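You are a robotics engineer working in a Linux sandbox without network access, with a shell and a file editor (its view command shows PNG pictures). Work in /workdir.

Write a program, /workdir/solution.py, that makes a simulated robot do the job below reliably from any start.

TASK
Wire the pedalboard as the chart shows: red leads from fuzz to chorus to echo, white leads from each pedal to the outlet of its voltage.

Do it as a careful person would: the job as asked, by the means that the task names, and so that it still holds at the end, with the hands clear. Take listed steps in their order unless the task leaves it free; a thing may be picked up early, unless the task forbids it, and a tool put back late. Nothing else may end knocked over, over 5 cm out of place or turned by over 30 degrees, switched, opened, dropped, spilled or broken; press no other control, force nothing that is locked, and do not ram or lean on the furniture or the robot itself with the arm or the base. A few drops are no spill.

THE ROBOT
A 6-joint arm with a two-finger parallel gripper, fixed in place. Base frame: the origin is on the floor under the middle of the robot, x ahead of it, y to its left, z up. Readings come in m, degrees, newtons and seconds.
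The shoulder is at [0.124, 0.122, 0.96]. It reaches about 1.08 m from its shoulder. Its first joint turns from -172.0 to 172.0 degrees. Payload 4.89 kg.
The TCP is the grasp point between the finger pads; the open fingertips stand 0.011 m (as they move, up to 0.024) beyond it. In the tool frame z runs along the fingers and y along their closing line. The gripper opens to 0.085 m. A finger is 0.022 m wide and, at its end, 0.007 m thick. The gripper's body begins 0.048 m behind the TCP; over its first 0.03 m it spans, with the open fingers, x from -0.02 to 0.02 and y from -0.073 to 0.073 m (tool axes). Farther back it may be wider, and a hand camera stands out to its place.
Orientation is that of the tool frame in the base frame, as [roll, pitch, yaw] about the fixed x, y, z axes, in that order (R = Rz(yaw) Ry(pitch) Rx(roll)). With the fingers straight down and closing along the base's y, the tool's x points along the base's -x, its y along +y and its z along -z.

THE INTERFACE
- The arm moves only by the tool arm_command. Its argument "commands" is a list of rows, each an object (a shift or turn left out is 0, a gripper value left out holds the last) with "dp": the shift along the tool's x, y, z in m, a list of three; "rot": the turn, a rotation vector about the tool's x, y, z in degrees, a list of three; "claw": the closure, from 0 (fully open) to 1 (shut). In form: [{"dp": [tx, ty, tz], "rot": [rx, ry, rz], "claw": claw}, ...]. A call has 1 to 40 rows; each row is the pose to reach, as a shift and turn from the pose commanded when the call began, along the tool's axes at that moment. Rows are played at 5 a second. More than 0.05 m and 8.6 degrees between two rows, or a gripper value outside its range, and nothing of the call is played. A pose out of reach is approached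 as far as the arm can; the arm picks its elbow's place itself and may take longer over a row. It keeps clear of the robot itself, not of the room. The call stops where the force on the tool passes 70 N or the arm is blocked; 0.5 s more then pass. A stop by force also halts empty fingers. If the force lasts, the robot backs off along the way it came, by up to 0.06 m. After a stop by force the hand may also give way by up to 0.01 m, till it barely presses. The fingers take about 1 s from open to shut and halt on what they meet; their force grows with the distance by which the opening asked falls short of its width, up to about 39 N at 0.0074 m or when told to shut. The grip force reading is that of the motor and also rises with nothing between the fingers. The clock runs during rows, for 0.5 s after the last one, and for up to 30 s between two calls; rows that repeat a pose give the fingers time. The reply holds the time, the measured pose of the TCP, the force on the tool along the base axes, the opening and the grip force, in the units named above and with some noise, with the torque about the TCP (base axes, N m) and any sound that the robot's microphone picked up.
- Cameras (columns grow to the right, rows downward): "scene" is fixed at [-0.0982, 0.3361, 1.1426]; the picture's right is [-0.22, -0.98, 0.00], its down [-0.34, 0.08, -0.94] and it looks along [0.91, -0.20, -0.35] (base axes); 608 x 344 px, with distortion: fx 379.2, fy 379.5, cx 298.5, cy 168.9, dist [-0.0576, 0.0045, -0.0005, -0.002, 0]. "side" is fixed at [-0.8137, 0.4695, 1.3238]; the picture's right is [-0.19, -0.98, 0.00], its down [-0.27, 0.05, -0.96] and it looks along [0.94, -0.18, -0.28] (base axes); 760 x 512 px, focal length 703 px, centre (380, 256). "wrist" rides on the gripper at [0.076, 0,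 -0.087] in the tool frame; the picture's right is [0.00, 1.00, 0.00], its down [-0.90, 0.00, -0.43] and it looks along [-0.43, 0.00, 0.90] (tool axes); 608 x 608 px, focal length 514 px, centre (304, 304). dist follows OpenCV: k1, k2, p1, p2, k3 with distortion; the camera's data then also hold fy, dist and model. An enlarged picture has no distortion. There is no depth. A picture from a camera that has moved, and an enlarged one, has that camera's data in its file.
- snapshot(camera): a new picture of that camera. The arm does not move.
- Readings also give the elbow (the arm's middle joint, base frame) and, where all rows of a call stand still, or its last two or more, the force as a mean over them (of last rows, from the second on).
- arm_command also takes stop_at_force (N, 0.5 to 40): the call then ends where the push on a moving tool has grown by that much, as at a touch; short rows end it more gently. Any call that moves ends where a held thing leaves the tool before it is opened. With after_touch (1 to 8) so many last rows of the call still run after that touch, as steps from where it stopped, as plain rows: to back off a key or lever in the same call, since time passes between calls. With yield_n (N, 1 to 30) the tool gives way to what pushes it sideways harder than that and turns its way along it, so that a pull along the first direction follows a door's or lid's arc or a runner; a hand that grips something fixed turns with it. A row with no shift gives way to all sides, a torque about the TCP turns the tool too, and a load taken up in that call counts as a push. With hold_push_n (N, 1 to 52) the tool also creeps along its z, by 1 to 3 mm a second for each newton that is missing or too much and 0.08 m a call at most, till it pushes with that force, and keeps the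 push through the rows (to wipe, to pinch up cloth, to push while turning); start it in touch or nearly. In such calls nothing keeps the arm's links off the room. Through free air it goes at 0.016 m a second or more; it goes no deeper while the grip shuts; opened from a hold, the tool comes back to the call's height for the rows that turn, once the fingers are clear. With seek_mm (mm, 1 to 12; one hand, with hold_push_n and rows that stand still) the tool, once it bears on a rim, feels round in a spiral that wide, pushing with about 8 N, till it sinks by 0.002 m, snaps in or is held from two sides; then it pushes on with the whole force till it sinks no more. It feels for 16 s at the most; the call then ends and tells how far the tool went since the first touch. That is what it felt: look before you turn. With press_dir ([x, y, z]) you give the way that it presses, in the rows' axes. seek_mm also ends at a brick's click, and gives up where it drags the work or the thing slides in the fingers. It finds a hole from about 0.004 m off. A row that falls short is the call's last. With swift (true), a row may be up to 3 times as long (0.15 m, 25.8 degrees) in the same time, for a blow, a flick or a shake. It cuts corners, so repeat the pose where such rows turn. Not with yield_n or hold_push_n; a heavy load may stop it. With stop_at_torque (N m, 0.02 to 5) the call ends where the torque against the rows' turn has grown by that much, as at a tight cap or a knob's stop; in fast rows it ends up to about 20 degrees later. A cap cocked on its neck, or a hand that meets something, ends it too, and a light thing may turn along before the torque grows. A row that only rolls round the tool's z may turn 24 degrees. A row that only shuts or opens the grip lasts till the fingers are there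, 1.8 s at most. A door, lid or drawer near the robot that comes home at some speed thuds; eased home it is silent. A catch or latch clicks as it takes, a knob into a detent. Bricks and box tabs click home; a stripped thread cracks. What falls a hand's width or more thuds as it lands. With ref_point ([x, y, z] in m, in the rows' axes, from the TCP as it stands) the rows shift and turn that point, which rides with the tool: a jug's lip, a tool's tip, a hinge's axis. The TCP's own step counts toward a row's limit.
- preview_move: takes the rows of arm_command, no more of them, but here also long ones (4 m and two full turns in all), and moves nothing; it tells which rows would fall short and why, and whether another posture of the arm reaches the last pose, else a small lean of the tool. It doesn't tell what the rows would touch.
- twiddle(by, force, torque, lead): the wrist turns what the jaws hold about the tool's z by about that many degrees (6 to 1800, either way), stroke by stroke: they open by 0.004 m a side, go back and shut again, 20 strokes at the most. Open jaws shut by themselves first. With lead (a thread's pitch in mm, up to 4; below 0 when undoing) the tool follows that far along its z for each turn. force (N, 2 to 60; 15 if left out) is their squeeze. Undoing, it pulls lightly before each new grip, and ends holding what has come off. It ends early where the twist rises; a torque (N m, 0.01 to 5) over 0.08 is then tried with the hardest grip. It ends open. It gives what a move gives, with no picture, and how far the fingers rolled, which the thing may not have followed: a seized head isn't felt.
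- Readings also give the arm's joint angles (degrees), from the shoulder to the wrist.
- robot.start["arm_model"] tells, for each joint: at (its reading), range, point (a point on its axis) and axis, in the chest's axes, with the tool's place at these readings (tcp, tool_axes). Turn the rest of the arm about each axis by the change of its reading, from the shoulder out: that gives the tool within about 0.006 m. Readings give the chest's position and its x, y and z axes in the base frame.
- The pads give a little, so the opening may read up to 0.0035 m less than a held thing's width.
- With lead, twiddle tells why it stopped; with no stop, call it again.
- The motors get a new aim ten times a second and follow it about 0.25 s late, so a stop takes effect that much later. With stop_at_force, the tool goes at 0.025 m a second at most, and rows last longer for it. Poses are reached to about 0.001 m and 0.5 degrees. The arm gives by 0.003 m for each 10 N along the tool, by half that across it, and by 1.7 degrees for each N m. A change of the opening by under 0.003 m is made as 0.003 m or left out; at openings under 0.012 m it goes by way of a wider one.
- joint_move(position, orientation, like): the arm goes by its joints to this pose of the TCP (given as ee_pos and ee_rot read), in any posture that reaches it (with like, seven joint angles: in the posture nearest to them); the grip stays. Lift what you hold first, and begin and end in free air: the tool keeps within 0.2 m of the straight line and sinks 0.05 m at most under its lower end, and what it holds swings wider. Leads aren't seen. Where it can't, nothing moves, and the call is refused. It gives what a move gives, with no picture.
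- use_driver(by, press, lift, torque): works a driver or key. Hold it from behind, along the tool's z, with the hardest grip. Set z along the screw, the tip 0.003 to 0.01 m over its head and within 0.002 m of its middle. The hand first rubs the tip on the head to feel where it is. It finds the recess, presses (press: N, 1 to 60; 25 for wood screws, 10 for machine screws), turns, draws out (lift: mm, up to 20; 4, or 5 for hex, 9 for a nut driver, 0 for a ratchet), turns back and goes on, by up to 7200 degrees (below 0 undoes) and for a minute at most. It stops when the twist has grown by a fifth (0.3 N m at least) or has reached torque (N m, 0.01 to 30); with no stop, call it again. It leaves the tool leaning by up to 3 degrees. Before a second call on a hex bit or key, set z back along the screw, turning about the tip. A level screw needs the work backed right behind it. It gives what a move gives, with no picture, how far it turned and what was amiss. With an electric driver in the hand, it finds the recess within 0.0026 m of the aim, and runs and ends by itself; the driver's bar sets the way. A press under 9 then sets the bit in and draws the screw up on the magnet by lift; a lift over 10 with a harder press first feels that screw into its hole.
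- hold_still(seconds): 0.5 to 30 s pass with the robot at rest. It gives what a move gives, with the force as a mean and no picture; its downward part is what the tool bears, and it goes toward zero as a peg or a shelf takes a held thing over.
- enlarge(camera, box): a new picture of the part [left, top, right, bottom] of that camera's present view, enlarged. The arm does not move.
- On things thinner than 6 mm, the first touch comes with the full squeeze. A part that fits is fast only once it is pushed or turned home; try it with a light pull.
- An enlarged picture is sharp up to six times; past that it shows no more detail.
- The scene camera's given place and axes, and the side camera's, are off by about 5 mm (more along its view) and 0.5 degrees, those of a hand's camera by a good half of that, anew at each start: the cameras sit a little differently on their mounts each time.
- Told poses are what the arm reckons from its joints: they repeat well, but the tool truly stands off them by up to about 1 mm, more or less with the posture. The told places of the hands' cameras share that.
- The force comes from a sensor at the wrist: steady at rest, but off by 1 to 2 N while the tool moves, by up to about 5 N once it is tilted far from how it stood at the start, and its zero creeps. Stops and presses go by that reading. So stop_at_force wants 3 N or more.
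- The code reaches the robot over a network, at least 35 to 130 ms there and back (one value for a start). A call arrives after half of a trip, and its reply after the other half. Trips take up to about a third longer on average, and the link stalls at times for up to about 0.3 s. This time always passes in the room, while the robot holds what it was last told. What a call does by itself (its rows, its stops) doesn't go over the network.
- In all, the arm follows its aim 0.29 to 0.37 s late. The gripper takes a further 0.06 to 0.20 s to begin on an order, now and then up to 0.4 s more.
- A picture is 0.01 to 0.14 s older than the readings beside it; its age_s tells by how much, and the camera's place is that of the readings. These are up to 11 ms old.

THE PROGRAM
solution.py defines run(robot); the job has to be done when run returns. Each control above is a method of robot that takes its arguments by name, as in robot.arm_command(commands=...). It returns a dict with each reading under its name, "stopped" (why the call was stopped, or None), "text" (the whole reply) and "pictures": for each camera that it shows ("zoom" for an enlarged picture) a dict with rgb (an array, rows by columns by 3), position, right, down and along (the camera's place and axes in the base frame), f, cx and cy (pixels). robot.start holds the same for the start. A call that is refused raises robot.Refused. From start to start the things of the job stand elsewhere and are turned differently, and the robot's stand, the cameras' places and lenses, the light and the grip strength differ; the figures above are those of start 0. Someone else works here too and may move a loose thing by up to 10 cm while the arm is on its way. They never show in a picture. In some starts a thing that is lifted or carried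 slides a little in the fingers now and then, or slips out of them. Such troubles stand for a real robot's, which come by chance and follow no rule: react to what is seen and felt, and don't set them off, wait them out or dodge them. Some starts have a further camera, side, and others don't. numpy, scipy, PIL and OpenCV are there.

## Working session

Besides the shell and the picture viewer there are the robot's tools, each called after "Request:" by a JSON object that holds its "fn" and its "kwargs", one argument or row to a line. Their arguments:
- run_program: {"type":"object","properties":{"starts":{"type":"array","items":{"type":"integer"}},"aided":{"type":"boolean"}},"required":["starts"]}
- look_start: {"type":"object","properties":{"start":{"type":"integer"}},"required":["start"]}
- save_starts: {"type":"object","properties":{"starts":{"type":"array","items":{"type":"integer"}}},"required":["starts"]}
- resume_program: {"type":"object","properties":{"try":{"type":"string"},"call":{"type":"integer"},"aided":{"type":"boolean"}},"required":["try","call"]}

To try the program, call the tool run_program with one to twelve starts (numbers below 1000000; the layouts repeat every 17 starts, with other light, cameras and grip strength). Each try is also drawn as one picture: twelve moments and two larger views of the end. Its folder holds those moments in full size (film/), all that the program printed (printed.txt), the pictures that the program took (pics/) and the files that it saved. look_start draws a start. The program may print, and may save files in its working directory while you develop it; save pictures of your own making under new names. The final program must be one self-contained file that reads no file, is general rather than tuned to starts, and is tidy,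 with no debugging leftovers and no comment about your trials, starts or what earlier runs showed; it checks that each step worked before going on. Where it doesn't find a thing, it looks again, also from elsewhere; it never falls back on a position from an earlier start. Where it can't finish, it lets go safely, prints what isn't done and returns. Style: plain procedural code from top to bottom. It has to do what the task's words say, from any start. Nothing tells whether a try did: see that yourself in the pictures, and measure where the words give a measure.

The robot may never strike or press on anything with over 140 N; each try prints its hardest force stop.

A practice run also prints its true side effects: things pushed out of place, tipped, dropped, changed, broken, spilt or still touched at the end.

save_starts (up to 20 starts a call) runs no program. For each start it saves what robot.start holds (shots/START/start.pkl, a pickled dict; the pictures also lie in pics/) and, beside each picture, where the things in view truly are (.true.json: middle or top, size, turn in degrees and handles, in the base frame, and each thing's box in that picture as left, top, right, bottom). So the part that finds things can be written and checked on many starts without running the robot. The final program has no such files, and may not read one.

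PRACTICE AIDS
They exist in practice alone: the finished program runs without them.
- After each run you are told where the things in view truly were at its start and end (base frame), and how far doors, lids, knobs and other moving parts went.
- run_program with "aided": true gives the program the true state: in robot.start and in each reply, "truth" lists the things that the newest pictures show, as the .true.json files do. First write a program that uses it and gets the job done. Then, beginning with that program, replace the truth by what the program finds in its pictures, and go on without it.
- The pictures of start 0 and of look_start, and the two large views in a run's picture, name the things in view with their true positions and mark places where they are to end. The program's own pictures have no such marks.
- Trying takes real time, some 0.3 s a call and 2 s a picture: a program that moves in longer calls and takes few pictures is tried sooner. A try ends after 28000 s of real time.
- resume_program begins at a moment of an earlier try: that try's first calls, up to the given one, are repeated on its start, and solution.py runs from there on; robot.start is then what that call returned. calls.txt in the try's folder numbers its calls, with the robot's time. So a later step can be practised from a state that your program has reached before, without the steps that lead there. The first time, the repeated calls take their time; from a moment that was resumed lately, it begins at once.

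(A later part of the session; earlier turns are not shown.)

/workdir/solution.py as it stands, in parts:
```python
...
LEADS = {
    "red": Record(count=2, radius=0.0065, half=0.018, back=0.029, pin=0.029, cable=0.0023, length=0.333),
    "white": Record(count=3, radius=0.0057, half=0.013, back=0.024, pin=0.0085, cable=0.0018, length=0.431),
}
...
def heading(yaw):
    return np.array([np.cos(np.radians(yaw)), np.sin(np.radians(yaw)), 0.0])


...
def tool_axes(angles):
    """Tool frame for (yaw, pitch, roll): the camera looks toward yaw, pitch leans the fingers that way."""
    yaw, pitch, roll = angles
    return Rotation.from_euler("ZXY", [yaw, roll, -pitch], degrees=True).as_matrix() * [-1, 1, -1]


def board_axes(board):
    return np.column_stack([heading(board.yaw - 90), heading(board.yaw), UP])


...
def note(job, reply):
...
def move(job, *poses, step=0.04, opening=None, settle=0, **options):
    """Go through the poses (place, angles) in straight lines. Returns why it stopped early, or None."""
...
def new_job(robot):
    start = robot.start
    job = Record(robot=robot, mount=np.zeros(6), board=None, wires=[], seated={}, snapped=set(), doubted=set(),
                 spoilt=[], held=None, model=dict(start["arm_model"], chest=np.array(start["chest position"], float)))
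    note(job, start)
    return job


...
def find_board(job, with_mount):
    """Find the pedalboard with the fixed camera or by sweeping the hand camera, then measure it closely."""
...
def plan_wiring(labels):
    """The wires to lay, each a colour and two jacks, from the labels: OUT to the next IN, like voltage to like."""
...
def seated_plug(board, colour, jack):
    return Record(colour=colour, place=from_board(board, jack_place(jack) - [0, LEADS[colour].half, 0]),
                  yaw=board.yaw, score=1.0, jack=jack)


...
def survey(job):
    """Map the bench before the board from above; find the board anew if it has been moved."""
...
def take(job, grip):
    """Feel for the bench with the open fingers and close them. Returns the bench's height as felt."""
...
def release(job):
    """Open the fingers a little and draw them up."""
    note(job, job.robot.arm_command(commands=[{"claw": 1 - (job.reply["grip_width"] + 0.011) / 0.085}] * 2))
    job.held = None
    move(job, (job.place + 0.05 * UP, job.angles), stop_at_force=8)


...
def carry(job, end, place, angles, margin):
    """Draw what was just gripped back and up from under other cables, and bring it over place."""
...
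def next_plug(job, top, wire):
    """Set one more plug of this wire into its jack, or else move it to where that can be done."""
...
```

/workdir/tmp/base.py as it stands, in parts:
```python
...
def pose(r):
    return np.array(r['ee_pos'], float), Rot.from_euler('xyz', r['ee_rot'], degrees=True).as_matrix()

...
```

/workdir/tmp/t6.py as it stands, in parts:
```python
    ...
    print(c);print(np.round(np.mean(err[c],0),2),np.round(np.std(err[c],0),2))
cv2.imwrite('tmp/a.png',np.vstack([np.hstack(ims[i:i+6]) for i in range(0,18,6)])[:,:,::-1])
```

Request:
{"fn": "run_program", "kwargs": {
  "starts": [0,12],
  "aided": true
}}

```text
start 0: the program ran to its end; ended at 876 s after 436 calls; force stops 0; side effects: none; picture: runs/009_start0/film.png
truly, at the start (base frame, m): patch lead middle [0.753, 0.2, 0.743]; patch plug middle [0.606, 0.337, 0.746], turned 49.0 degrees; patch plug middle [0.9, 0.063, 0.746], turned 49.0 degrees; patch lead middle [0.801, 0.083, 0.743]; patch plug middle [0.66, 0.225, 0.746], turned 47.0 degrees; patch plug middle [0.943, -0.06, 0.746], turned 47.0 degrees; power lead middle [0.649, 0.19, 0.742]; power plug middle [0.473, 0.347, 0.746], turned -132.0 degrees; power plug middle [0.825, 0.033, 0.746], turned -132.0 degrees; power lead middle [0.738, 0.045, 0.742]; power plug middle [0.569, 0.209, 0.746], turned -134.0 degrees; power plug middle [0.907, -0.12, 0.746], turned -134.0 degrees; power lead middle [0.579, 0.165, 0.742]; power plug middle [0.4, 0.319, 0.746], turned -131.0 degrees; power plug middle [0.758, 0.012, 0.746], turned -131.0 degrees
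truly, at the end (base frame, m): patch lead middle [0.684, 0.224, 0.765]; patch plug middle [0.67, 0.374, 0.781], turned -98.0 degrees; patch plug middle [0.815, 0.22, 0.781], turned 133.0 degrees; patch lead middle [0.803, 0.071, 0.761]; patch plug middle [0.865, 0.168, 0.781], turned -49.0 degrees; patch plug middle [0.913, 0.117, 0.781], turned 58.0 degrees; power lead middle [0.761, 0.122, 0.761]; power plug middle [0.739, 0.294, 0.781], turned 132.0 degrees; power plug middle [0.934, 0.087, 0.781], turned -60.0 degrees; power lead middle [0.715, 0.151, 0.757]; power plug middle [0.763, 0.268, 0.781], turned -26.0 degrees; power plug middle [0.836, 0.19, 0.781], turned 140.0 degrees; power lead middle [0.584, 0.278, 0.759]; power plug middle [0.641, 0.397, 0.781], turned 123.0 degrees; power plug middle [0.711, 0.316, 0.78], turned 90.0 degrees
 3.4, 3.1, -1.0, -1.3, -2.7, -1.1]
  ends [('chorus', 0), ('supply', 1)] [([359, -177], -95, True, 141)]
  PLUG white [357, -178, 6] -96 -> ('chorus', 0) pitch 3.0 open 0.0224 along -3
   bench -0.6 width 0.0116 38.9
     675.4 [ 70.6 -24.1  60. ] [44.5  3.2  0. ] w 0.0116 [] stopped in row 9: the force on the tool changed by as much as was asked; th
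     679.8 [ 70.6 -14.1  61.2] [44.6  0.1  0.7] w 0.0116 ['the tool went since the first touch: [0.0058, 0.0053, 0.001]', 'heard: snap'] stopped in row 10: it sank and bears again, or is held from two sides; the 
--- round 19 t=689.6
  gaps [-1.3, 3.4, 2.2, -1.1, -0.3, -1.5, -2.7, -0.9]
  ends [('fuzz', 0), ('supply', -1)] [([-327, -233], 96, True, 128), ([140, -182], -64, True, 128)]
  PLUG white [-330, -231, 6] 96 -> ('fuzz', 0) pitch 3.0 open 0.0224 along -3
   bench -0.5 width 0.0113 38.3
     721.9 [-213.6  -24.6   60.3] [44.4  2.6 -0.1] w 0.0116 [] stopped in row 10: the force on the tool changed by as much as was asked; t
     727.7 [-215.1   -4.6   60.6] [44.4 -4.2  0.8] w 0.0113 ['the tool went since the first touch: [0.0122, 0.0144, 0.0005]', 'heard: snap'] stopped in row 10: it sank and bears again, or is held from two sides; the 
  outline [-2.  7.  0.] -1.0
--- round 20 t=737.6
  gaps [-3.9, -3.3, -2.3, -1.7, -4.1, -3.9, -4.6, -4.8, -2.5]
  ends [('fuzz', 0), ('supply', -1)] [([156, -184], -76, True, 138)]
  SHIFT white [154, -184, 6] -76
   from [107, -195, 24] [-36.   0.   0.] to [109, -132, 24] [-6.  0.  0.]
   bench -0.4 width 0.0023 38.9
  outline [-2.  7.  0.] -1.0
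--- round 21 t=774.5
  gaps [-3.3, -2.3, -1.6, -1.6, -4.1, -4.1, -4.5, -4.8, -2.1]
  ends [('fuzz', 0), ('supply', -1)] [([148, -102], -46, True, 144)]
  PLUG white [147, -102, 6] -46 -> ('supply', -1) pitch 3.0 open 0.0224 along -3
   bench -0.6 width 0.0113 38.7
     808.8 [-107.2  -16.8   60.7] [44.7  3.   0. ] w 0.0113 [] stopped in row 12: the force on the tool changed by as much as was asked; t
     818.5 [-108.   -10.2   63.5] [45.1 -3.6  2.6] w 0.0113 ['the tool went since the first touch: [0.0043, 0.0031, 0.0021]'] stopped in row 10: it sank and bears again, or is held from two sides; the 
  outline [-2.  7.  0.] -1.0
--- round 22 t=828.3
  PRESS ('supply', -1) -0.00167106967281545
  gaps [-3.7, -3.7, -3.3, -3.9, -0.3, -1.7]
  outline [0. 5. 0.] -0.4
--- round 23 t=854.7
  gaps [-3.9, -4.1, -3.3, -3.7, -2.2, -3.3, -1.7, -3.2, -2.6, -2.6, -4.1, -3.7, -4.0, -2.6, -4.6, -3.7, -4.9, -4.0, -2.5, -2.4]
The pedalboard is wired.

start 12: the program crashed; ended at 786 s after 358 calls; force stops 0; side effects: none; picture: runs/009_start12/film.png
truly, at the start (base frame, m): patch lead middle [0.59, 0.208, 0.743]; patch plug middle [0.448, 0.35, 0.746], turned 46.0 degrees; patch plug middle [0.736, 0.07, 0.746], turned 49.0 degrees; patch lead middle [0.647, 0.123, 0.743]; patch plug middle [0.496, 0.255, 0.746], turned 51.0 degrees; patch plug middle [0.8, -0.008, 0.746], turned 54.0 degrees; power lead middle [0.544, 0.177, 0.742]; power plug middle [0.382, 0.348, 0.746], turned -137.0 degrees; power plug middle [0.706, 0.005, 0.746], turned -137.0 degrees; power lead middle [0.553, 0.063, 0.742]; power plug middle [0.395, 0.239, 0.746], turned -137.0 degrees; power plug middle [0.708, -0.115, 0.746], turned -137.0 degrees; power lead middle [0.45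, 0.153, 0.742]; power plug middle [0.293, 0.329, 0.746], turned -136.0 degrees; power plug middle [0.609, -0.022, 0.746], turned -135.0 degrees; pedalboard middle [0.714, 0.259, 0.781], turned -41.0 degrees
truly, at the end (base frame, m): patch lead middle [0.698, 0.036, 0.762]; patch plug middle [0.751, 0.134, 0.781], turned 68.0 degrees; patch plug middle [0.805, 0.09, 0.781], turned 140.0 degrees; patch lead middle [0.568, 0.165, 0.775]; patch plug middle [0.531, 0.314, 0.781], turned -53.0 degrees; patch plug middle [0.695, 0.18, 0.781], turned 140.0 degrees; power lead middle [0.634, 0.107, 0.752]; power plug middle [0.459, 0.258, 0.746], turned -137.0 degrees; power plug middle [0.83, 0.063, 0.781], turned 153.0 degrees; power lead middle [0.545, 0.053, 0.742]; power plug middle [0.396, 0.236, 0.746], turned -139.0 degrees; power plug middle [0.708, -0.117, 0.746], turned 52.0 degrees; power lead middle [0.447, 0.15, 0.742]; power plug middle [0.293, 0.328, 0.746], turned -138.0 degrees; power plug middle [0.599, -0.031, 0.746], turned 42.0 degrees
688.1 [106.8 -15.   60.5] [48.6  0.3  0.2] w 0.0123 ['the tool went since the first touch: [0.0131, 0.0151, 0.0004]', 'heard: snap'] stopped in row 10: it sank and bears again, or is held from two sides; the 
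--- round 18 t=698.5
  gaps [-3.2, -1.5, -1.3, -1.6]
  ends [('echo', 0), ('supply', 0)] [([161, -122], -92, True, 112), ([-309, -75], 82, True, 112), ([105, -219], -98, True, 140), ([-364, -149], 83, True, 140), ([-226, -150], 81, True, 141), ([243, -212], -87, True, 141)]
  PLUG white [161, -123, 6] -92 -> ('echo', 0) pitch 3.0 open 0.0224 along -3
   bench -0.5 width 0.0112 28.4
     730.3 [212.8 -25.9  60.8] [49.   2.8  0. ] w 0.0112 [] stopped in row 8: the force on the tool changed by as much as was asked; th
     737.5 [216.    4.   59.6] [49.  -5.8 -0.3] w 0.0112 ['the tool went since the first touch: [0.0208, 0.0196, -0.0012]', 'heard: snap'] stopped in row 10: it sank and bears again, or is held from two sides; the 
  outline [ 3. 10.  0.] 2.0
--- round 19 t=748.4
the plug has left jack ('chorus', -1)
  gaps [-2.4, None, None]
  outline [ 3. 10.  0.] 1.6
--- round 20 t=757.5
the plug has left jack ('chorus', 1)
  gaps [-2.4, None, None]
  outline [ 3. 10.  0.] 2.0
--- round 21 t=766.7
the plug has left jack ('echo', -1)
  gaps [-2.4, None, None]
  outline [ 3. 10.  0.] 2.0
--- round 22 t=776.1
the plug has left jack ('echo', 0)
  gaps [-2.4, None, None]
  outline [ 3. 10.  0.] 2.0
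--- round 23 t=785.5
  gaps [-2.4]
Traceback (most recent call last):
  File "solution.py", line 1043, in run
    done = wire_board(job)
  File "solution.py", line 1031, in wire_board
    next_plug(job, top, wire)
    ~~~~~~~~~^^^^^^^^^^^^^^^^
  File "solution.py", line 1001, in next_plug
    ends, job.solids = loose_ends(job, top, wire), solids(job)
                       ~~~~~~~~~~^^^^^^^^^^^^^^^^
  File "solution.py", line 1066, in spy
    if after: after(r, *a, **k)
              ~~~~~^^^^^^^^^^^^
  File "solution.py", line 1090, in _le
    print('  ends', wire.jacks, [(_tb(job, e.place)[:2], round(e.yaw - job.board.yaw), e.found, round(e.margin)) for e in r if e.jack == r[0].jack])
                                                                                                ~~~~~^^^^^^^^^^
OverflowError: cannot convert float infinity to integer
```

```bash
cd /workdir; cut -c1-170 runs/009_start0/printed.txt | sed 's/stopped in row/r/; s/the force on the tool changed.*/F/; s/the tool went since the first touch/went/; s/it sank and bears.*/sank/' | head -120
```

```text
--- round 1 t=33.1
  gaps []
  ends [('fuzz', 1), ('chorus', -1)] [([322, -85], -87, True, 155), ([-61, -102], 93, True, 155), ([202, -35], -85, True, 152), ([-181, -67], 94, True, 152)]
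  PLUG red [-182, -66, 6] 95 -> ('fuzz', 1) pitch 3.0 open 0.024 along 2
   bench -0.3 width 0.0125 39.3
     59.8 [-177.   -44.9   60. ] [42.4  2.8 -0.2] w 0.0125 [] r 9: F
     64.7 [-177.7  -23.6   60.3] [42.3  1.4  0.6] w 0.0125 ['went: [0.0092, 0.0088, 0.0003]'] r 10: sank
--- round 2 t=75.3
  PRESS ('fuzz', 1) 0.00512339360661155
     88.1 [-177.7  -16.    59. ] [42.6  2.4  0.2] w 0.0125 ['heard: snap'] 
  gaps [6.1, 5.1]
--- round 3 t=97.9
  gaps [-2.5]
  ends [('fuzz', 1), ('chorus', -1)] [([127, -81], -67, True, 149)]
  SHIFT red [126, -82, 6] -66
   from [126, -82, 24] [-24.   0.   0.] to [85, -75, 24] [-24.   0.   0.]
   bench 1.1 width 0.0128 38.9
--- round 4 t=131.3
  gaps [-2.8]
  ends [('fuzz', 1), ('chorus', -1)] [([86, -77], -65, True, 45)]
  PLUG red [85, -77, 6] -65 -> ('chorus', -1) pitch 3.0 open 0.024 along 2
   bench -0.3 width 0.0128 38.5
     156.7 [ 34.7 -42.5  59.8] [42.5  3.  -0.1] w 0.0128 [] r 10: F
     161.9 [ 34.3 -26.3  60. ] [42.2  1.8  1.3] w 0.0128 ['went: [0.0052, 0.0048, 0.0003]'] r 10: sank
--- round 5 t=171.6
  PRESS ('chorus', -1) 0.010501119249924196
     184.6 [ 34.3 -16.1  59.1] [42.5  2.3  0.4] w 0.0128 ['heard: snap'] 
  gaps [-2.3, 10.0, 10.5]
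--- round 6 t=194.9
  gaps [-2.6, -1.3]
  ends [('chorus', 1), ('echo', -1)] [([319, -84], -93, True, 57), ([-63, -102], 92, True, 57)]
  PLUG red [317, -85, 6] -93 -> ('echo', -1) pitch 3.0 open 0.024 along 2
   bench -0.4 width 0.0125 38.6
     222.9 [177.  -43.7  59.5] [42.7  3.1  0. ] w 0.0125 [] r 10: F
     229.3 [176.9 -12.7  60.3] [42.5  0.4  1.1] w 0.0125 ['went: [0.0159, 0.0137, 0.0001]'] r 10: sank
--- round 7 t=239.7
  PRESS ('echo', -1) -0.004716386777088617
     252.6 [178.  -11.1  59. ] [42.4  2.1  0.4] w 0.0125 ['heard: snap'] 
  gaps [-3.2, -3.3, -4.6, -4.7]
  outline [2. 7. 0.] 1.0
--- round 8 t=263.2
  gaps [-3.4, -3.3, -4.8]
  ends [('chorus', 1), ('echo', -1)] [([-128, -108], 78, True, 142)]
  PLUG red [-129, -107, 6] 78 -> ('chorus', 1) pitch 3.0 open 0.024 along -13
   bench -0.4 width 0.0128 39.2
     287.8 [ 48.9 -90.3  82.6] [67.5  3.2  0.1] w 0.0128 [] r 12: F
the lead was held back or lost on the way
     290.1 [ 49.4 -90.7  51.4] [67.9  3.5 -0.4] w 0.0128 [] r 9: F
  outline [2. 7. 0.] 1.0
--- round 9 t=300.8
  gaps [-3.1, -3.3, -1.4]
  ends [('chorus', 1), ('echo', -1)] [([24, -77], 23, True, 147)]
  PLUG red [23, -77, 6] 22 -> ('chorus', 1) pitch 3.0 open 0.019 along -7
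the fingers did not come down on the bare bench
  outline [3. 5. 0.] 1.6
--- round 10 t=319.8
  gaps [-3.1, -2.8, -3.5]
  ends [('chorus', 1), ('echo', -1)] [([30, -71], 19, True, 145)]
  SHIFT red [30, -71, 6] 19
   from [54, -137, 24] [63.  0.  0.] to [58, -104, 24] [108.   0.   0.]
   bench -0.1 width 0.0035 39.3
  outline [2. 7. 0.] 1.0
--- round 11 t=355.8
  gaps [-3.3, -3.3, -3.5]
  ends [('chorus', 1), ('echo', -1)] [([9, -67], 22, True, 146)]
  PLUG red [9, -67, 6] 20 -> ('chorus', 1) pitch 11.0 open 0.024 along -13
   bench -0.2 width 0.0125 39.1
     383.6 [107.6 -53.3  62. ] [42.1 11.   0. ] w 0.0125 [] r 14: F
     387.3 [107.8 -43.8  63. ] [42.1  9.6 -0.2] w 0.0125 ['went: [0.0069, 0.006, 0.0005]'] r 10: sank
  outline [3. 7. 0.] 1.2
--- round 12 t=396.9
  PRESS ('chorus', 1) 0.011856530136954119
  gaps [-3.1, -2.8, 12.2, 11.9]
  outline [2. 7. 0.] 1.0
--- round 13 t=420.3
  PRESS ('chorus', 1) 0.009515885308220548
  gaps [-2.8, -3.1, 9.5, 9.5]
  outline [2. 7. 0.] 1.4
--- round 14 t=444.0
  gaps [-3.1, -2.8, 0.2, -3.5]
  ends [('echo', 0), ('supply', 0)] [([-289, -159], -264, True, 128), ([178, -111], -82, True, 128), ([-121, -181], -266, True, 125), ([352, -152], -86, True, 125), ([153
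  PLUG white [180, -111, 6] -82 -> ('echo', 0) pitch 3.0 open 0.0224 along -9
   bench -0.3 width 0.0113 38.6
     481.2 [214.5  -0.3  61.3] [43.  -5.4 -3.1] w 0.0113 ['went: [0.0138, 0.0117, 0.0004]', 'heard: snap'] r 10: it sank and b
  outline [ 5. 12.  0.] 2.4
the pedalboard has been moved
--- round 15 t=526.1
  PRESS ('chorus', 1) 0.008762629186752253
     539.1 [106.6 -16.4  59.1] [44.5  2.3  0.2] w 0.0128 ['heard: snap'] 
  gaps [-1.2, -0.7, 9.0, 8.8]
--- round 16 t=549.5
  gaps [-1.2, -1.0, -1.4, -2.8, -0.9]
  ends [('echo', 0), ('supply', 0)] [([-189, -156], 92, True, 139)]
  PLUG white [-190, -155, 6] 93 -> ('supply', 0) pitch 3.0 open 0.0224 along -3
   bench -0.5 width 0.0116 39.0
     581.0 [-71.7 -24.2  60.4] [44.   2.8  0.1] w 0.0116 [] r 10: F
     584.8 [-71.5 -16.   61.4] [44.2  0.3  0.3] w 0.0116 ['went: [0.0053, 0.0053, 0.001]', 'heard: snap'] r 10: it sank and be
--- round 17 t=594.3
  gaps [-1.3, 3.1, -1.6, -2.0, -3.5, -1.4]
  ends [('chorus', 0), ('supply', 1)] [([-131, -187], 91, True, 127), ([341, -175], -90, True, 127), ([-327, -234], -264, True, 121), ([141, -169], -88, True, 121)]
  PLUG white [-133, -187, 6] 92 -> ('supply', 1) pitch 3.0 open 0.0224 along -3
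   bench -0.5 width 0.0113 38.8
     625.2 [-35.8 -23.6  60.2] [44.3  3.1 -0. ] w 0.0113 [] r 10: F
     629.3 [-35.  -15.3  61.4] [44.5 -0.1  1.3] w 0.0113 ['went: [0.0058, 0.0051, 0.0009]', 'heard: snap'] r 10: it sank and b
--- round 18 t=639.1
  gaps [-0.9, 3.4, 3.1, -1.0, -1.3, -2.7, -1.1]
  ends [('chorus', 0), ('supply', 1)] [([359, -177], -95, True, 141)]
  PLUG white [357, -178, 6] -96 -> ('chorus', 0) pitch 3.0 open 0.0224 along -3
   bench -0.6 width 0.0116 38.9
     675.4 [ 70.6 -24.1  60. ] [44.5  3.2  0. ] w 0.0116 [] r 9: F
     679.8 [ 70.6 -14.1  61.2] [44.6  0.1  0.7] w 0.0116 ['went: [0.0058, 0.0053, 0.001]', 'heard: snap'] r 10: it sank and be
--- round 19 t=689.6
  gaps [-1.3, 3.4, 2.2, -1.1, -0.3, -1.5, -2.7, -0.9]
  ends [('fuzz', 0), ('supply', -1)] [([-327, -233], 96, True, 128), ([140, -182], -64, True, 128)]
  PLUG white [-330, -231, 6] 96 -> ('fuzz', 0) pitch 3.0 open 0.0224 along -3
   bench -0.5 width 0.0113 38.3
     721.9 [-213.6  -24.6   60.3] [44.4  2.6 -0.1] w 0.0116 [] r 10: F
     727.7 [-215.1   -4.6   60.6] [44.4 -4.2  0.8] w 0.0113 ['went: [0.0122, 0.0144, 0.0005]', 'heard: snap'] r 10: it sank an
  outline [-2.  7.  0.] -1.0
--- round 20 t=737.6
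```

View /workdir/runs/009_start0/film.png

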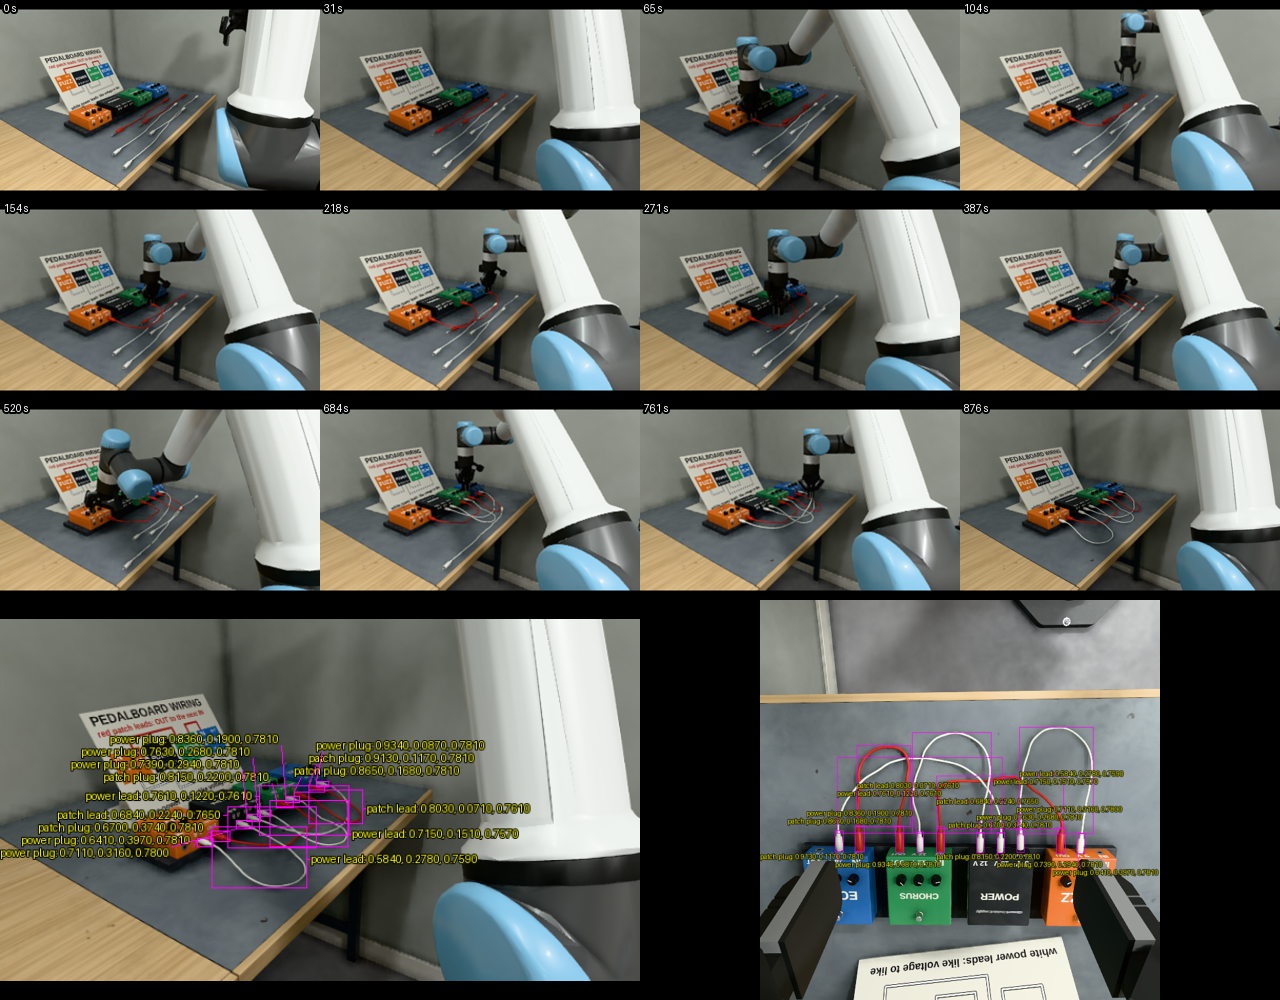

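```bash
cd /workdir/runs/009_start0; sed -n 14,34p moves.txt | cut -c1-150; echo; grep -n -E "^(80[0-9]|81[0-9]|84[0-9])\." moves.txt | cut -c1-190; awk '$2>50 && $2<66' calls.txt; awk '$2>715 && $2<730' calls.txt;  awk '$2>800 && $2<822' calls.txt; grep -c . calls.txt; cut -c1-150 ../009_start12/printed.txt | sed 's/stopped in row/r/; s/the force on the tool changed.*/F/; s/the tool went since the first touch/went/; s/it sank and b.*/sank/' | grep -v -E "outline|gaps|ends|bench -0" | head -90
```

```text
31.4 [-13, -178, 497] [42.3 -9.9  7.4] F[-0.9, 0.8, 0.1] w0.0853 [] None
33.1 [14, -178, 497] [ 42.2 -10.1  -7.3] F[0.0, -0.1, 0.0] w0.0853 [] None
39.0 [-221, -71, 148] [ 1.371e+02 -7.900e+00  1.000e-01] F[0.3, -0.1, 0.1] w0.04 [] None
41.2 [-183, -66, 84] [1.369e+02 2.700e+00 1.000e-01] F[0.1, 0.4, 0.4] w0.0241 [] None
44.1 [-183, -66, 33] [137.    3.   -0.2] F[0.3, 0.4, -0.1] w0.0241 [] None
46.0 [-183, -66, 24] [137.    3.   -0.2] F[-0.4, 0.5, 0.5] w0.0241 [] stopped in row 7: the force on the tool changed by as much as was asked; the com
46.9 [-183, -66, 25] [136.9   3.1   0.3] F[-0.1, 0.0, 0.1] w0.0241 [] None
48.8 [-183, -66, 25] [136.9   3.1   0.3] F[-0.2, 0.0, 0.0] w0.0125 [] None
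55.3 [-178, -64, 83] [42.3  3.3  0. ] F[0.5, 0.6, -0.1] w0.0125 [] None
57.3 [-177, -59, 60] [42.3  2.8 -0.2] F[0.1, 0.8, -0.1] w0.0125 [] None
59.8 [-177, -45, 60] [42.4  2.8 -0.2] F[-0.2, 0.4, -0.2] w0.0125 [] stopped in row 9: the force on the tool changed by as much as was asked; the comma
64.7 [-178, -24, 60] [42.3  1.4  0.6] F[5.0, 5.4, -2.5] w0.0125 ['the tool went since the first touch: [0.0092, 0.0088, 0.0003]'] stopped in row 10: i
66.6 [-178, -24, 60] [42.4  1.5  0.6] F[-0.4, 0.3, 0.1] w0.0232 [] None
69.2 [-177, -26, 110] [42.4  1.5  0.5] F[0.1, 0.0, -0.6] w0.0232 [] None
70.3 [-177, -26, 151] [42.4  1.5  0.5] F[0.2, 0.4, -0.3] w0.0232 [] None
73.6 [-12, -177, 497] [ 42.4 -10.3   7.6] F[-0.7, 0.4, 0.7] w0.0853 [] None
75.3 [13, -178, 497] [ 42.4 -10.   -7.3] F[0.2, -0.1, 0.2] w0.0853 [] None
79.1 [-176, 23, 182] [41.9 -8.2 -0.3] F[-0.2, -0.5, 0.1] w0.04 [] None
81.2 [-177, -24, 99] [42.5  3.1  0.1] F[0.1, -0.2, 0.1] w0.0241 [] None
83.8 [-177, -23, 59] [42.5  3.1  0.1] F[0.0, 0.1, 0.4] w0.0241 [] None
85.5 [-178, -23, 59] [42.6  3.   0.1] F[-1.7, 2.1, 0.3] w0.0125 [] None

292:803.6 [-107, -42, 82] [44.2  3.   0. ] F[-0.5, 0.9, -0.1] w0.0113 [] None
293:805.6 [-107, -37, 61] [44.2  3.   0. ] F[-0.4, 1.0, 0.5] w0.0113 [] None
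294:808.8 [-107, -17, 61] [44.7  3.   0. ] F[-1.3, 1.2, 0.0] w0.0113 [] stopped in row 12: the force on the tool changed by as much as was asked; the commanded pose now lies on the row's lin
295:818.5 [-108, -10, 63] [45.1 -3.6  2.6] F[-2.5, -1.4, 0.7] w0.0113 ['the tool went since the first touch: [0.0043, 0.0031, 0.0021]'] stopped in row 10: it sank and bears again, or is held
305:840.0 [-107, -19, 60] [44.4  3.2  0.1] F[-0.5, 0.9, 0.6] w0.022 [] None
306:841.8 [-109, -20, 59] [44.6  3.   0.3] F[-4.3, 2.5, 0.7] w0.0113 [] None
307:844.5 [-109, -16, 59] [44.7  2.1  0.5] F[-20.7, -8.6, 3.8] w0.0113 [] None
308:846.4 [-109, -16, 60] [44.7  2.1  0.5] F[-0.9, -0.1, 0.1] w0.022 [] None
309:849.0 [-107, -10, 110] [44.3  2.9  0. ] F[-0.9, 1.2, 0.0] w0.022 [] None
310:849.9 [-108, -10, 149] [44.3  3.  -0.1] F[-0.4, 0.8, 0.6] w0.022 [] None
33 55.3 s arm_command
34 55.3 s snapshot
35 57.3 s arm_command
36 59.8 s arm_command
37 64.7 s arm_command
351 717.4 s arm_command
352 717.4 s snapshot
353 719.4 s arm_command
354 721.9 s arm_command
355 727.7 s arm_command
356 729.1 s arm_command
387 803.6 s arm_command
388 803.7 s snapshot
389 805.6 s arm_command
390 808.8 s arm_command
391 818.5 s arm_command
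392 820.0 s arm_command
436
--- round 1 t=35.8
  PLUG red [-153, -71, 6] 90 -> ('fuzz', 1) pitch 3.0 open 0.024 along 2
     63.5 [-176.9  -41.3   59.8] [48.9  3.  -0.2] w 0.0123 [] r 11: F
     70.2 [-176.6  -13.1   59.7] [49.2 -0.1  0.8] w 0.0123 ['went: [0.0141, 0.0159, -0.0004]', 'heard: snap'] stopped i
--- round 2 t=80.7
  SHIFT red [117, -106, 6] -66
   from [47, -127, 24] [-32.   0.   0.] to [14, -71, 24] [-62.   0.   0.]
--- round 3 t=118.7
  PLUG red [94, -74, 6] -74 -> ('chorus', -1) pitch 3.0 open 0.024 along -7
     145.9 [ 35.1 -41.8  59.3] [49.1  3.1  0. ] w 0.0123 [] r 15: F
     152.2 [ 35.1 -22.8  59.8] [49.3 -1.9  0.3] w 0.0123 ['went: [0.0097, 0.0109, 0.0005]', 'heard: snap'] stopped in r
--- round 4 t=162.7
  SHIFT red [133, -43, 6] -86
   from [133, -46, 27] [-37.   0.  10.] to [130, -79, 27] [-37.   0.   0.]
   bench -1.0 width 0.0127 27.8
     187.0 [130.2 -77.8  27.2] [-37.5  -0.    0. ] w 0.0127 [] r 12: F
--- round 5 t=198.0
  PLUG red [129, -78, 6] -86 -> ('echo', -1) pitch 3.0 open 0.024 along 2
     226.8 [177.1 -45.1  59.5] [49.4  3.  -0.2] w 0.0123 [] r 9: F
     233.3 [177.7 -34.5  63.3] [49.3 -0.6  0.6] w 0.0123 ['went: [0.0071, 0.0076, 0.0034]'] r 10: it sank 
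     238.7 [176.9 -47.6  55.5] [49.3  3.   0. ] w 0.0123 [] r 8: F
     244.6 [176.8 -31.1  59.6] [49.2  2.2  0.2] w 0.0123 ['went: [0.0105, 0.0123, 0.0037]'] r 10: it sank 
     250.0 [176.6 -47.4  63.2] [49.2  3.2 -0.1] w 0.0123 [] r 8: F
     256.7 [177.4 -35.8  60.9] [49.6  0.2  1. ] w 0.0123 ['went: [0.0077, 0.0084, -0.0024]'] r 10: it sank
   from [130, -78, 25] [-37.   3.   0.] to [101, -87, 25] [-37.   3.   0.]
the plug did not go into its jack
--- round 6 t=277.7
  PLUG red [101, -94, 6] -71 -> ('echo', -1) pitch 3.0 open 0.024 along 2
     307.0 [176.8 -45.3  60.1] [49.4  3.1 -0.1] w 0.0123 [] r 9: F
     314.3 [177.  -25.7  59.9] [48.8 -1.5  0.5] w 0.0123 ['went: [0.0075, 0.0089, -0.0008]'] r 10: it sank
--- round 7 t=324.8
  PRESS ('echo', -1) 0.01030187689206244
     338.5 [177.  -18.5  59.3] [49.3  2.4  0.1] w 0.0123 ['heard: snap'] 
--- round 8 t=349.4
  SHIFT red [-140, -94, 6] 72
   from [-94, -108, 24] [-56.   0.   0.] to [-64, -89, 24] [-56.   0.   0.]
--- round 9 t=390.4
  PLUG red [-114, -74, 6] 61 -> ('chorus', 1) pitch 3.0 open 0.024 along 2
     416.3 [ 53.  -73.2  81.8] [66.2  3.7  0.2] w 0.0127 [] r 12: F
the lead was held back or lost on the way
     418.2 [ 53.8 -73.3  66.1] [66.7  3.4 -0.3] w 0.0127 [] r 6: F
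--- round 10 t=428.3
  SHIFT red [51, -77, 6] -14
   from [40, -131, 24] [46.  0.  0.] to [76, -125, 24] [31.  0.  0.]
the fingers did not come down on the bare bench
--- round 11 t=447.7
  SHIFT red [51, -80, 6] -25
   from [35, -144, 24] [58.  0.  0.] to [53, -133, 24] [43.  0.  0.]
--- round 12 t=484.5
  SHIFT red [38, -86, 6] -28
   from [18, -132, 24] [45.  0.  0.] to [53, -115, 24] [30.  0.  0.]
the fingers did not come down on the bare bench
--- round 13 t=504.3
  SHIFT red [35, -85, 6] -25
   from [15, -146, 24] [60.  0.  0.] to [51, -129, 24] [45.  0.  0.]
--- round 14 t=541.1
  SHIFT red [37, -90, 6] -29
   from [15, -151, 24] [58.  0.  0.] to [48, -128, 24] [43.  0.  0.]
--- round 15 t=578.7
  SHIFT red [52, -85, 6] -42
   from [20, -158, 24] [76.  0.  0.] to [52, -149, 24] [76.  0.  0.]
--- round 16 t=616.5
  SHIFT red [41, -79, 6] -35
   from [12, -150, 24] [57.  0.  0.] to [56, -146, 24] [57.  0.  0.]
--- round 17 t=653.7
  PLUG red [64, -94, 6] -43 -> ('chorus', 1) pitch 3.0 open 0.024 along 2
     682.3 [106.9 -39.   59.7] [49.1  2.9  0.1] w 0.0123 [] r 12: F
     688.1 [106.8 -15.   60.5] [48.6  0.3  0.2] w 0.0123 ['went: [0.0131, 0.0151, 0.0004]', 'heard: snap'] stopped in r
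--- round 18 t=698.5
  PLUG white [161, -123, 6] -92 -> ('echo', 0) pitch 3.0 open 0.0224 along -3
     730.3 [212.8 -25.9  60.8] [49.   2.8  0. ] w 0.0112 [] r 8: F
     737.5 [216.    4.   59.6] [49.  -5.8 -0.3] w 0.0112 ['went: [0.0208, 0.0196, -0.0012]', 'heard: snap'] stopped in 
--- round 19 t=748.4
the plug has left jack ('chorus', -1)
--- round 20 t=757.5
the plug has left jack ('chorus', 1)
--- round 21 t=766.7
the plug has left jack ('echo', -1)
--- round 22 t=776.1
the plug has left jack ('echo', 0)
--- round 23 t=785.5
Traceback (most recent call last):
  File "solution.py", line 1043, in run
    done = wire_board(job)
  File "solution.py", line 1031, in wire_board
    next_plug(job, top, wire)
```

```bash
cd /workdir; cat > tmp/m.py <<'E'
import sys,cv2,numpy as np,glob
run=sys.argv[1]; ims=[]
for n in sys.argv[2:]:
    f=sorted(glob.glob(f'runs/{run}/{n}*.jpg'))[0]; im=cv2.imread(f)
    if im.shape[1]>1000: im=im[110:580,130:1330]; im=cv2.resize(im,(800,313),interpolation=cv2.INTER_AREA)
    else:
        im=cv2.resize(im,(313,313),interpolation=cv2.INTER_AREA)
    cv2.putText(im,f.split('/')[-1][:-4],(5,20),0,0.7,(0,255,255),2); ims.append(im)
rows=[[]]
for im in ims:
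    if sum(i.shape[1] for i in rows[-1])+im.shape[1]>1600: rows.append([])
    rows[-1].append(im)
cv2.imwrite('tmp/a.png',np.vstack([np.hstack(r+[np.zeros((313,1600-sum(i.shape[1] for i in r),3),np.uint8)]) for r in rows]))
E
python3 tmp/m.py 009_start12 01s 02s 03s 04s 05s 08s 09s 10s 14s 18s
```

```text
(no output)
```

View /workdir/tmp/a.png

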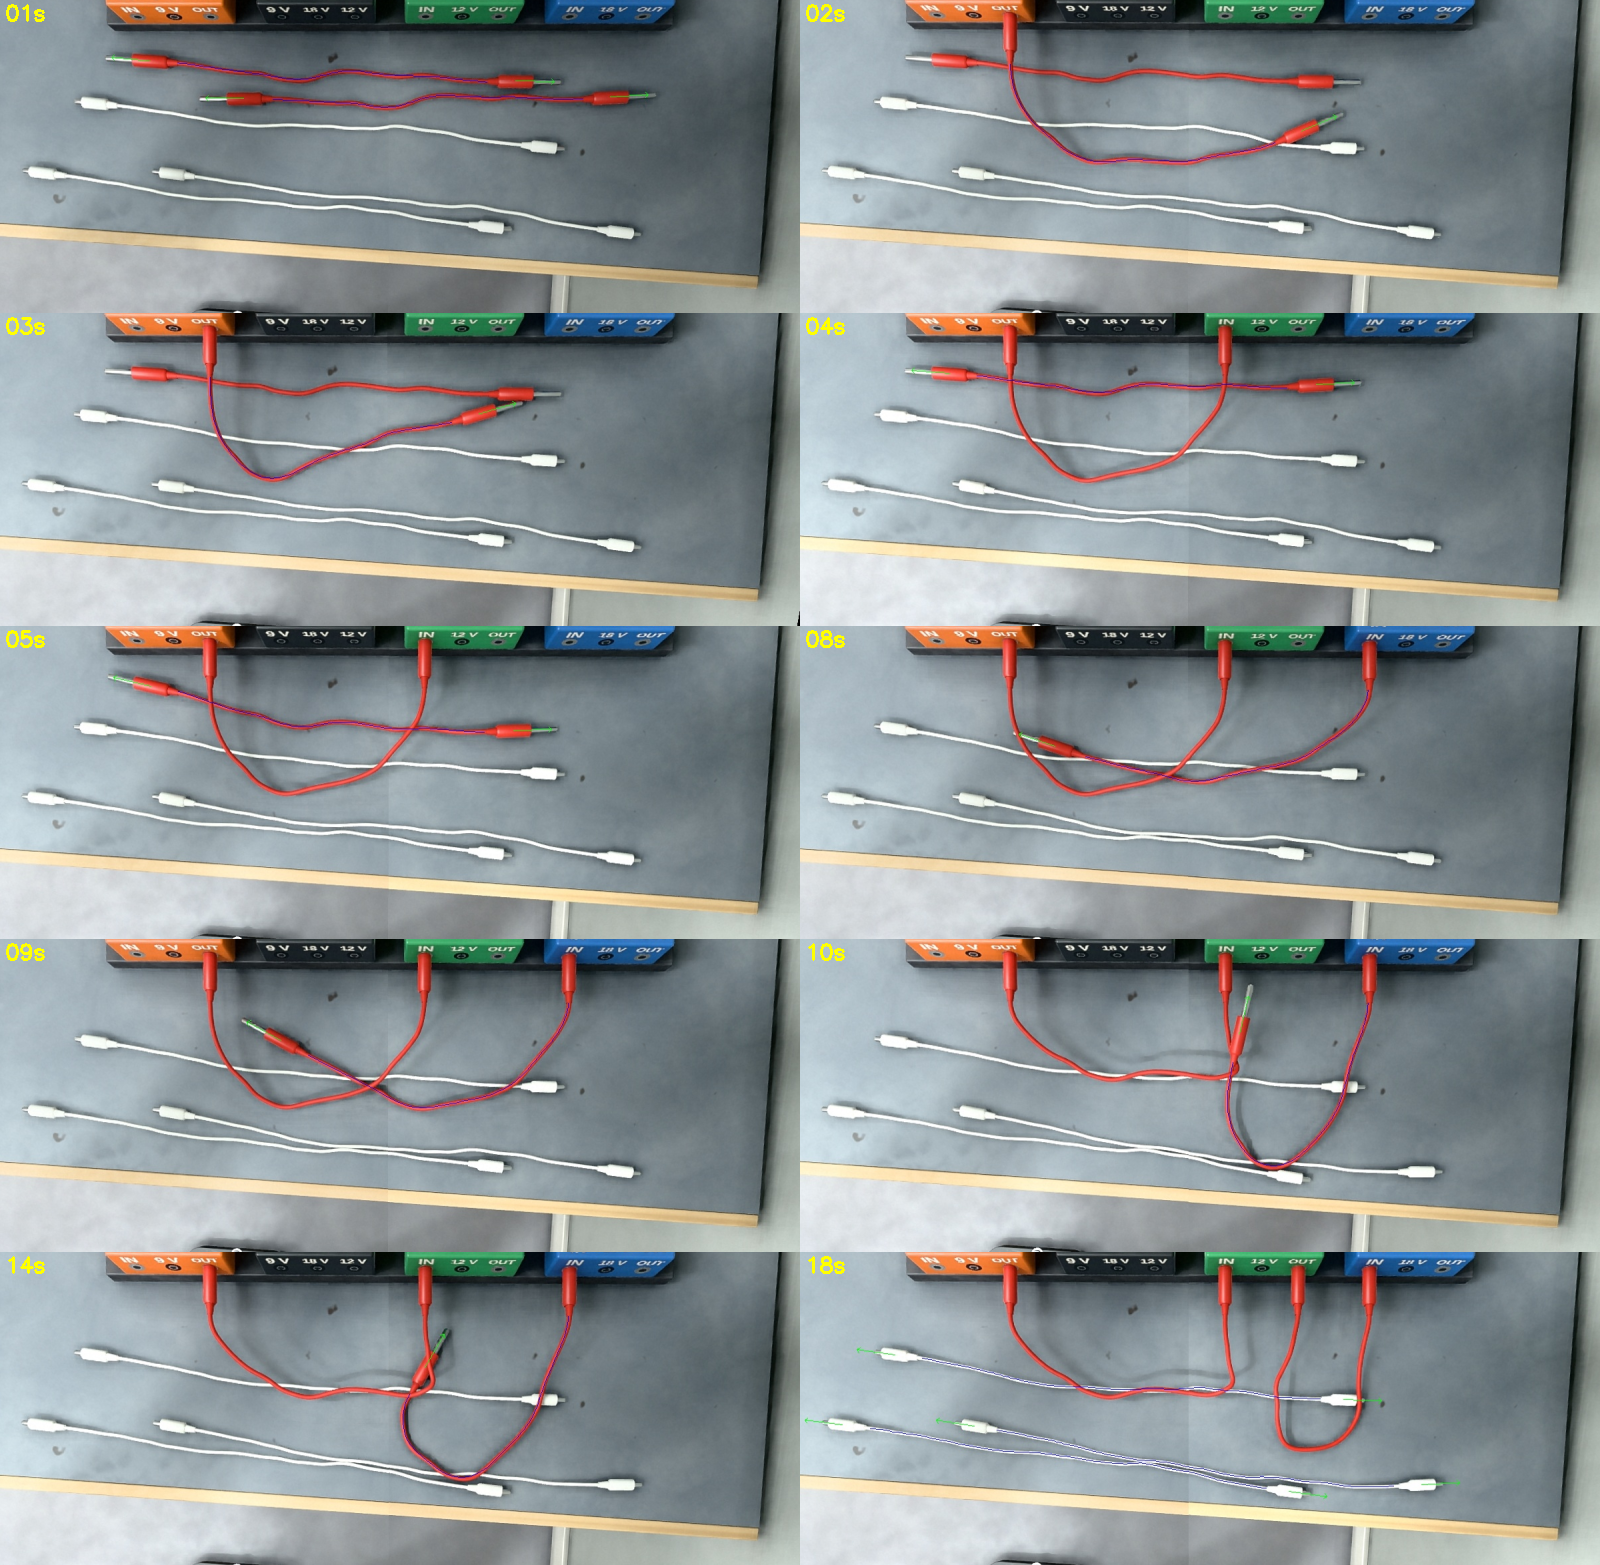

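```bash
cd /workdir; cat > tmp/exp1.py <<'E'

def probe(job, home, inward, angles, way, count, limit):
    out = []
    for k in range(count):
        d = job.axes.T @ (way * inward)
        r = job.robot.arm_command(commands=[{'dp': d.tolist()}] * 3)
        note(job, r)
        F = np.array(r['mean force']) @ board_axes(job.board)
        out.append(f"{1000 * (job.place - home) @ inward:.1f}:{-F[1]:.1f}({F[0]:.0f},{F[2]:.0f})" + ('*' + r['text'].split('heard:')[1].split('\n')[0] if 'heard' in r['text'] else ''))
        if abs(F[1]) > limit: break
    print(' '.join(out))
def plug_in(job, top, end, grip):
    lead, board, inward = LEADS[end.colour], job.board, heading(job.board.yaw)
    bench = take(job, grip)
    offset = job.axes.T @ (np.r_[end.place[:2], bench + lead.radius] - job.place) * [1, 0, 1]
    angles = np.array([board.yaw, grip.pose[1][1], 0])
    home = seated_plug(board, end.colour, end.jack).place - tool_axes(angles) @ offset
    before = home - (lead.pin + 0.012) * inward
    carry(job, end, before - 0.006 * inward, angles, lead.pin + lead.half + 0.02)
    move(job, (before, angles), step=0.01, settle=2)
    move(job, (home - (lead.pin + 0.002) * inward, angles), step=0.005, settle=2)
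    print(end.colour, end.jack, list(job.reply.keys()))
    if end.colour == 'red':
        probe(job, home, inward, angles, 0.002, 11, 24); probe(job, home, inward, angles, 0.001, 16, 24)
        probe(job, home, inward, angles, -0.001, 14, 30); probe(job, home, inward, angles, -0.003, 8, 30)
    else:
        probe(job, home, inward, angles, 0.0007, 26, 24); probe(job, home, inward, angles, -0.0007, 28, 30)
    move(job, (before, angles), step=0.01, settle=2)
    for force in (8, 12, 16):
        way = (job.axes.T @ inward).tolist()
        r = note(job, job.robot.arm_command(commands=[{}] * 15, hold_push_n=force, press_dir=way))
        print('hold', force, round(1000 * (job.place - home) @ inward, 1), job.angles.round(1), (np.array(r['force']) @ board_axes(board)).round(1), 'snap' in r['text'], r['stopped'], r['time_s'])
    job.seated[end.jack] = end.colour
    release(job)
def run(robot):
    job = new_job(robot)
    job.wires = plan_wiring(find_board(job, True))
    for wire in (job.wires[0], job.wires[3]):
        while not any(j in job.seated for j in wire.jacks):
            next_plug(job, survey(job), wire)
    survey(job)
E
cat src/p[1-9]_*.py tmp/exp1.py > solution.py
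```

```text
(no output)
```

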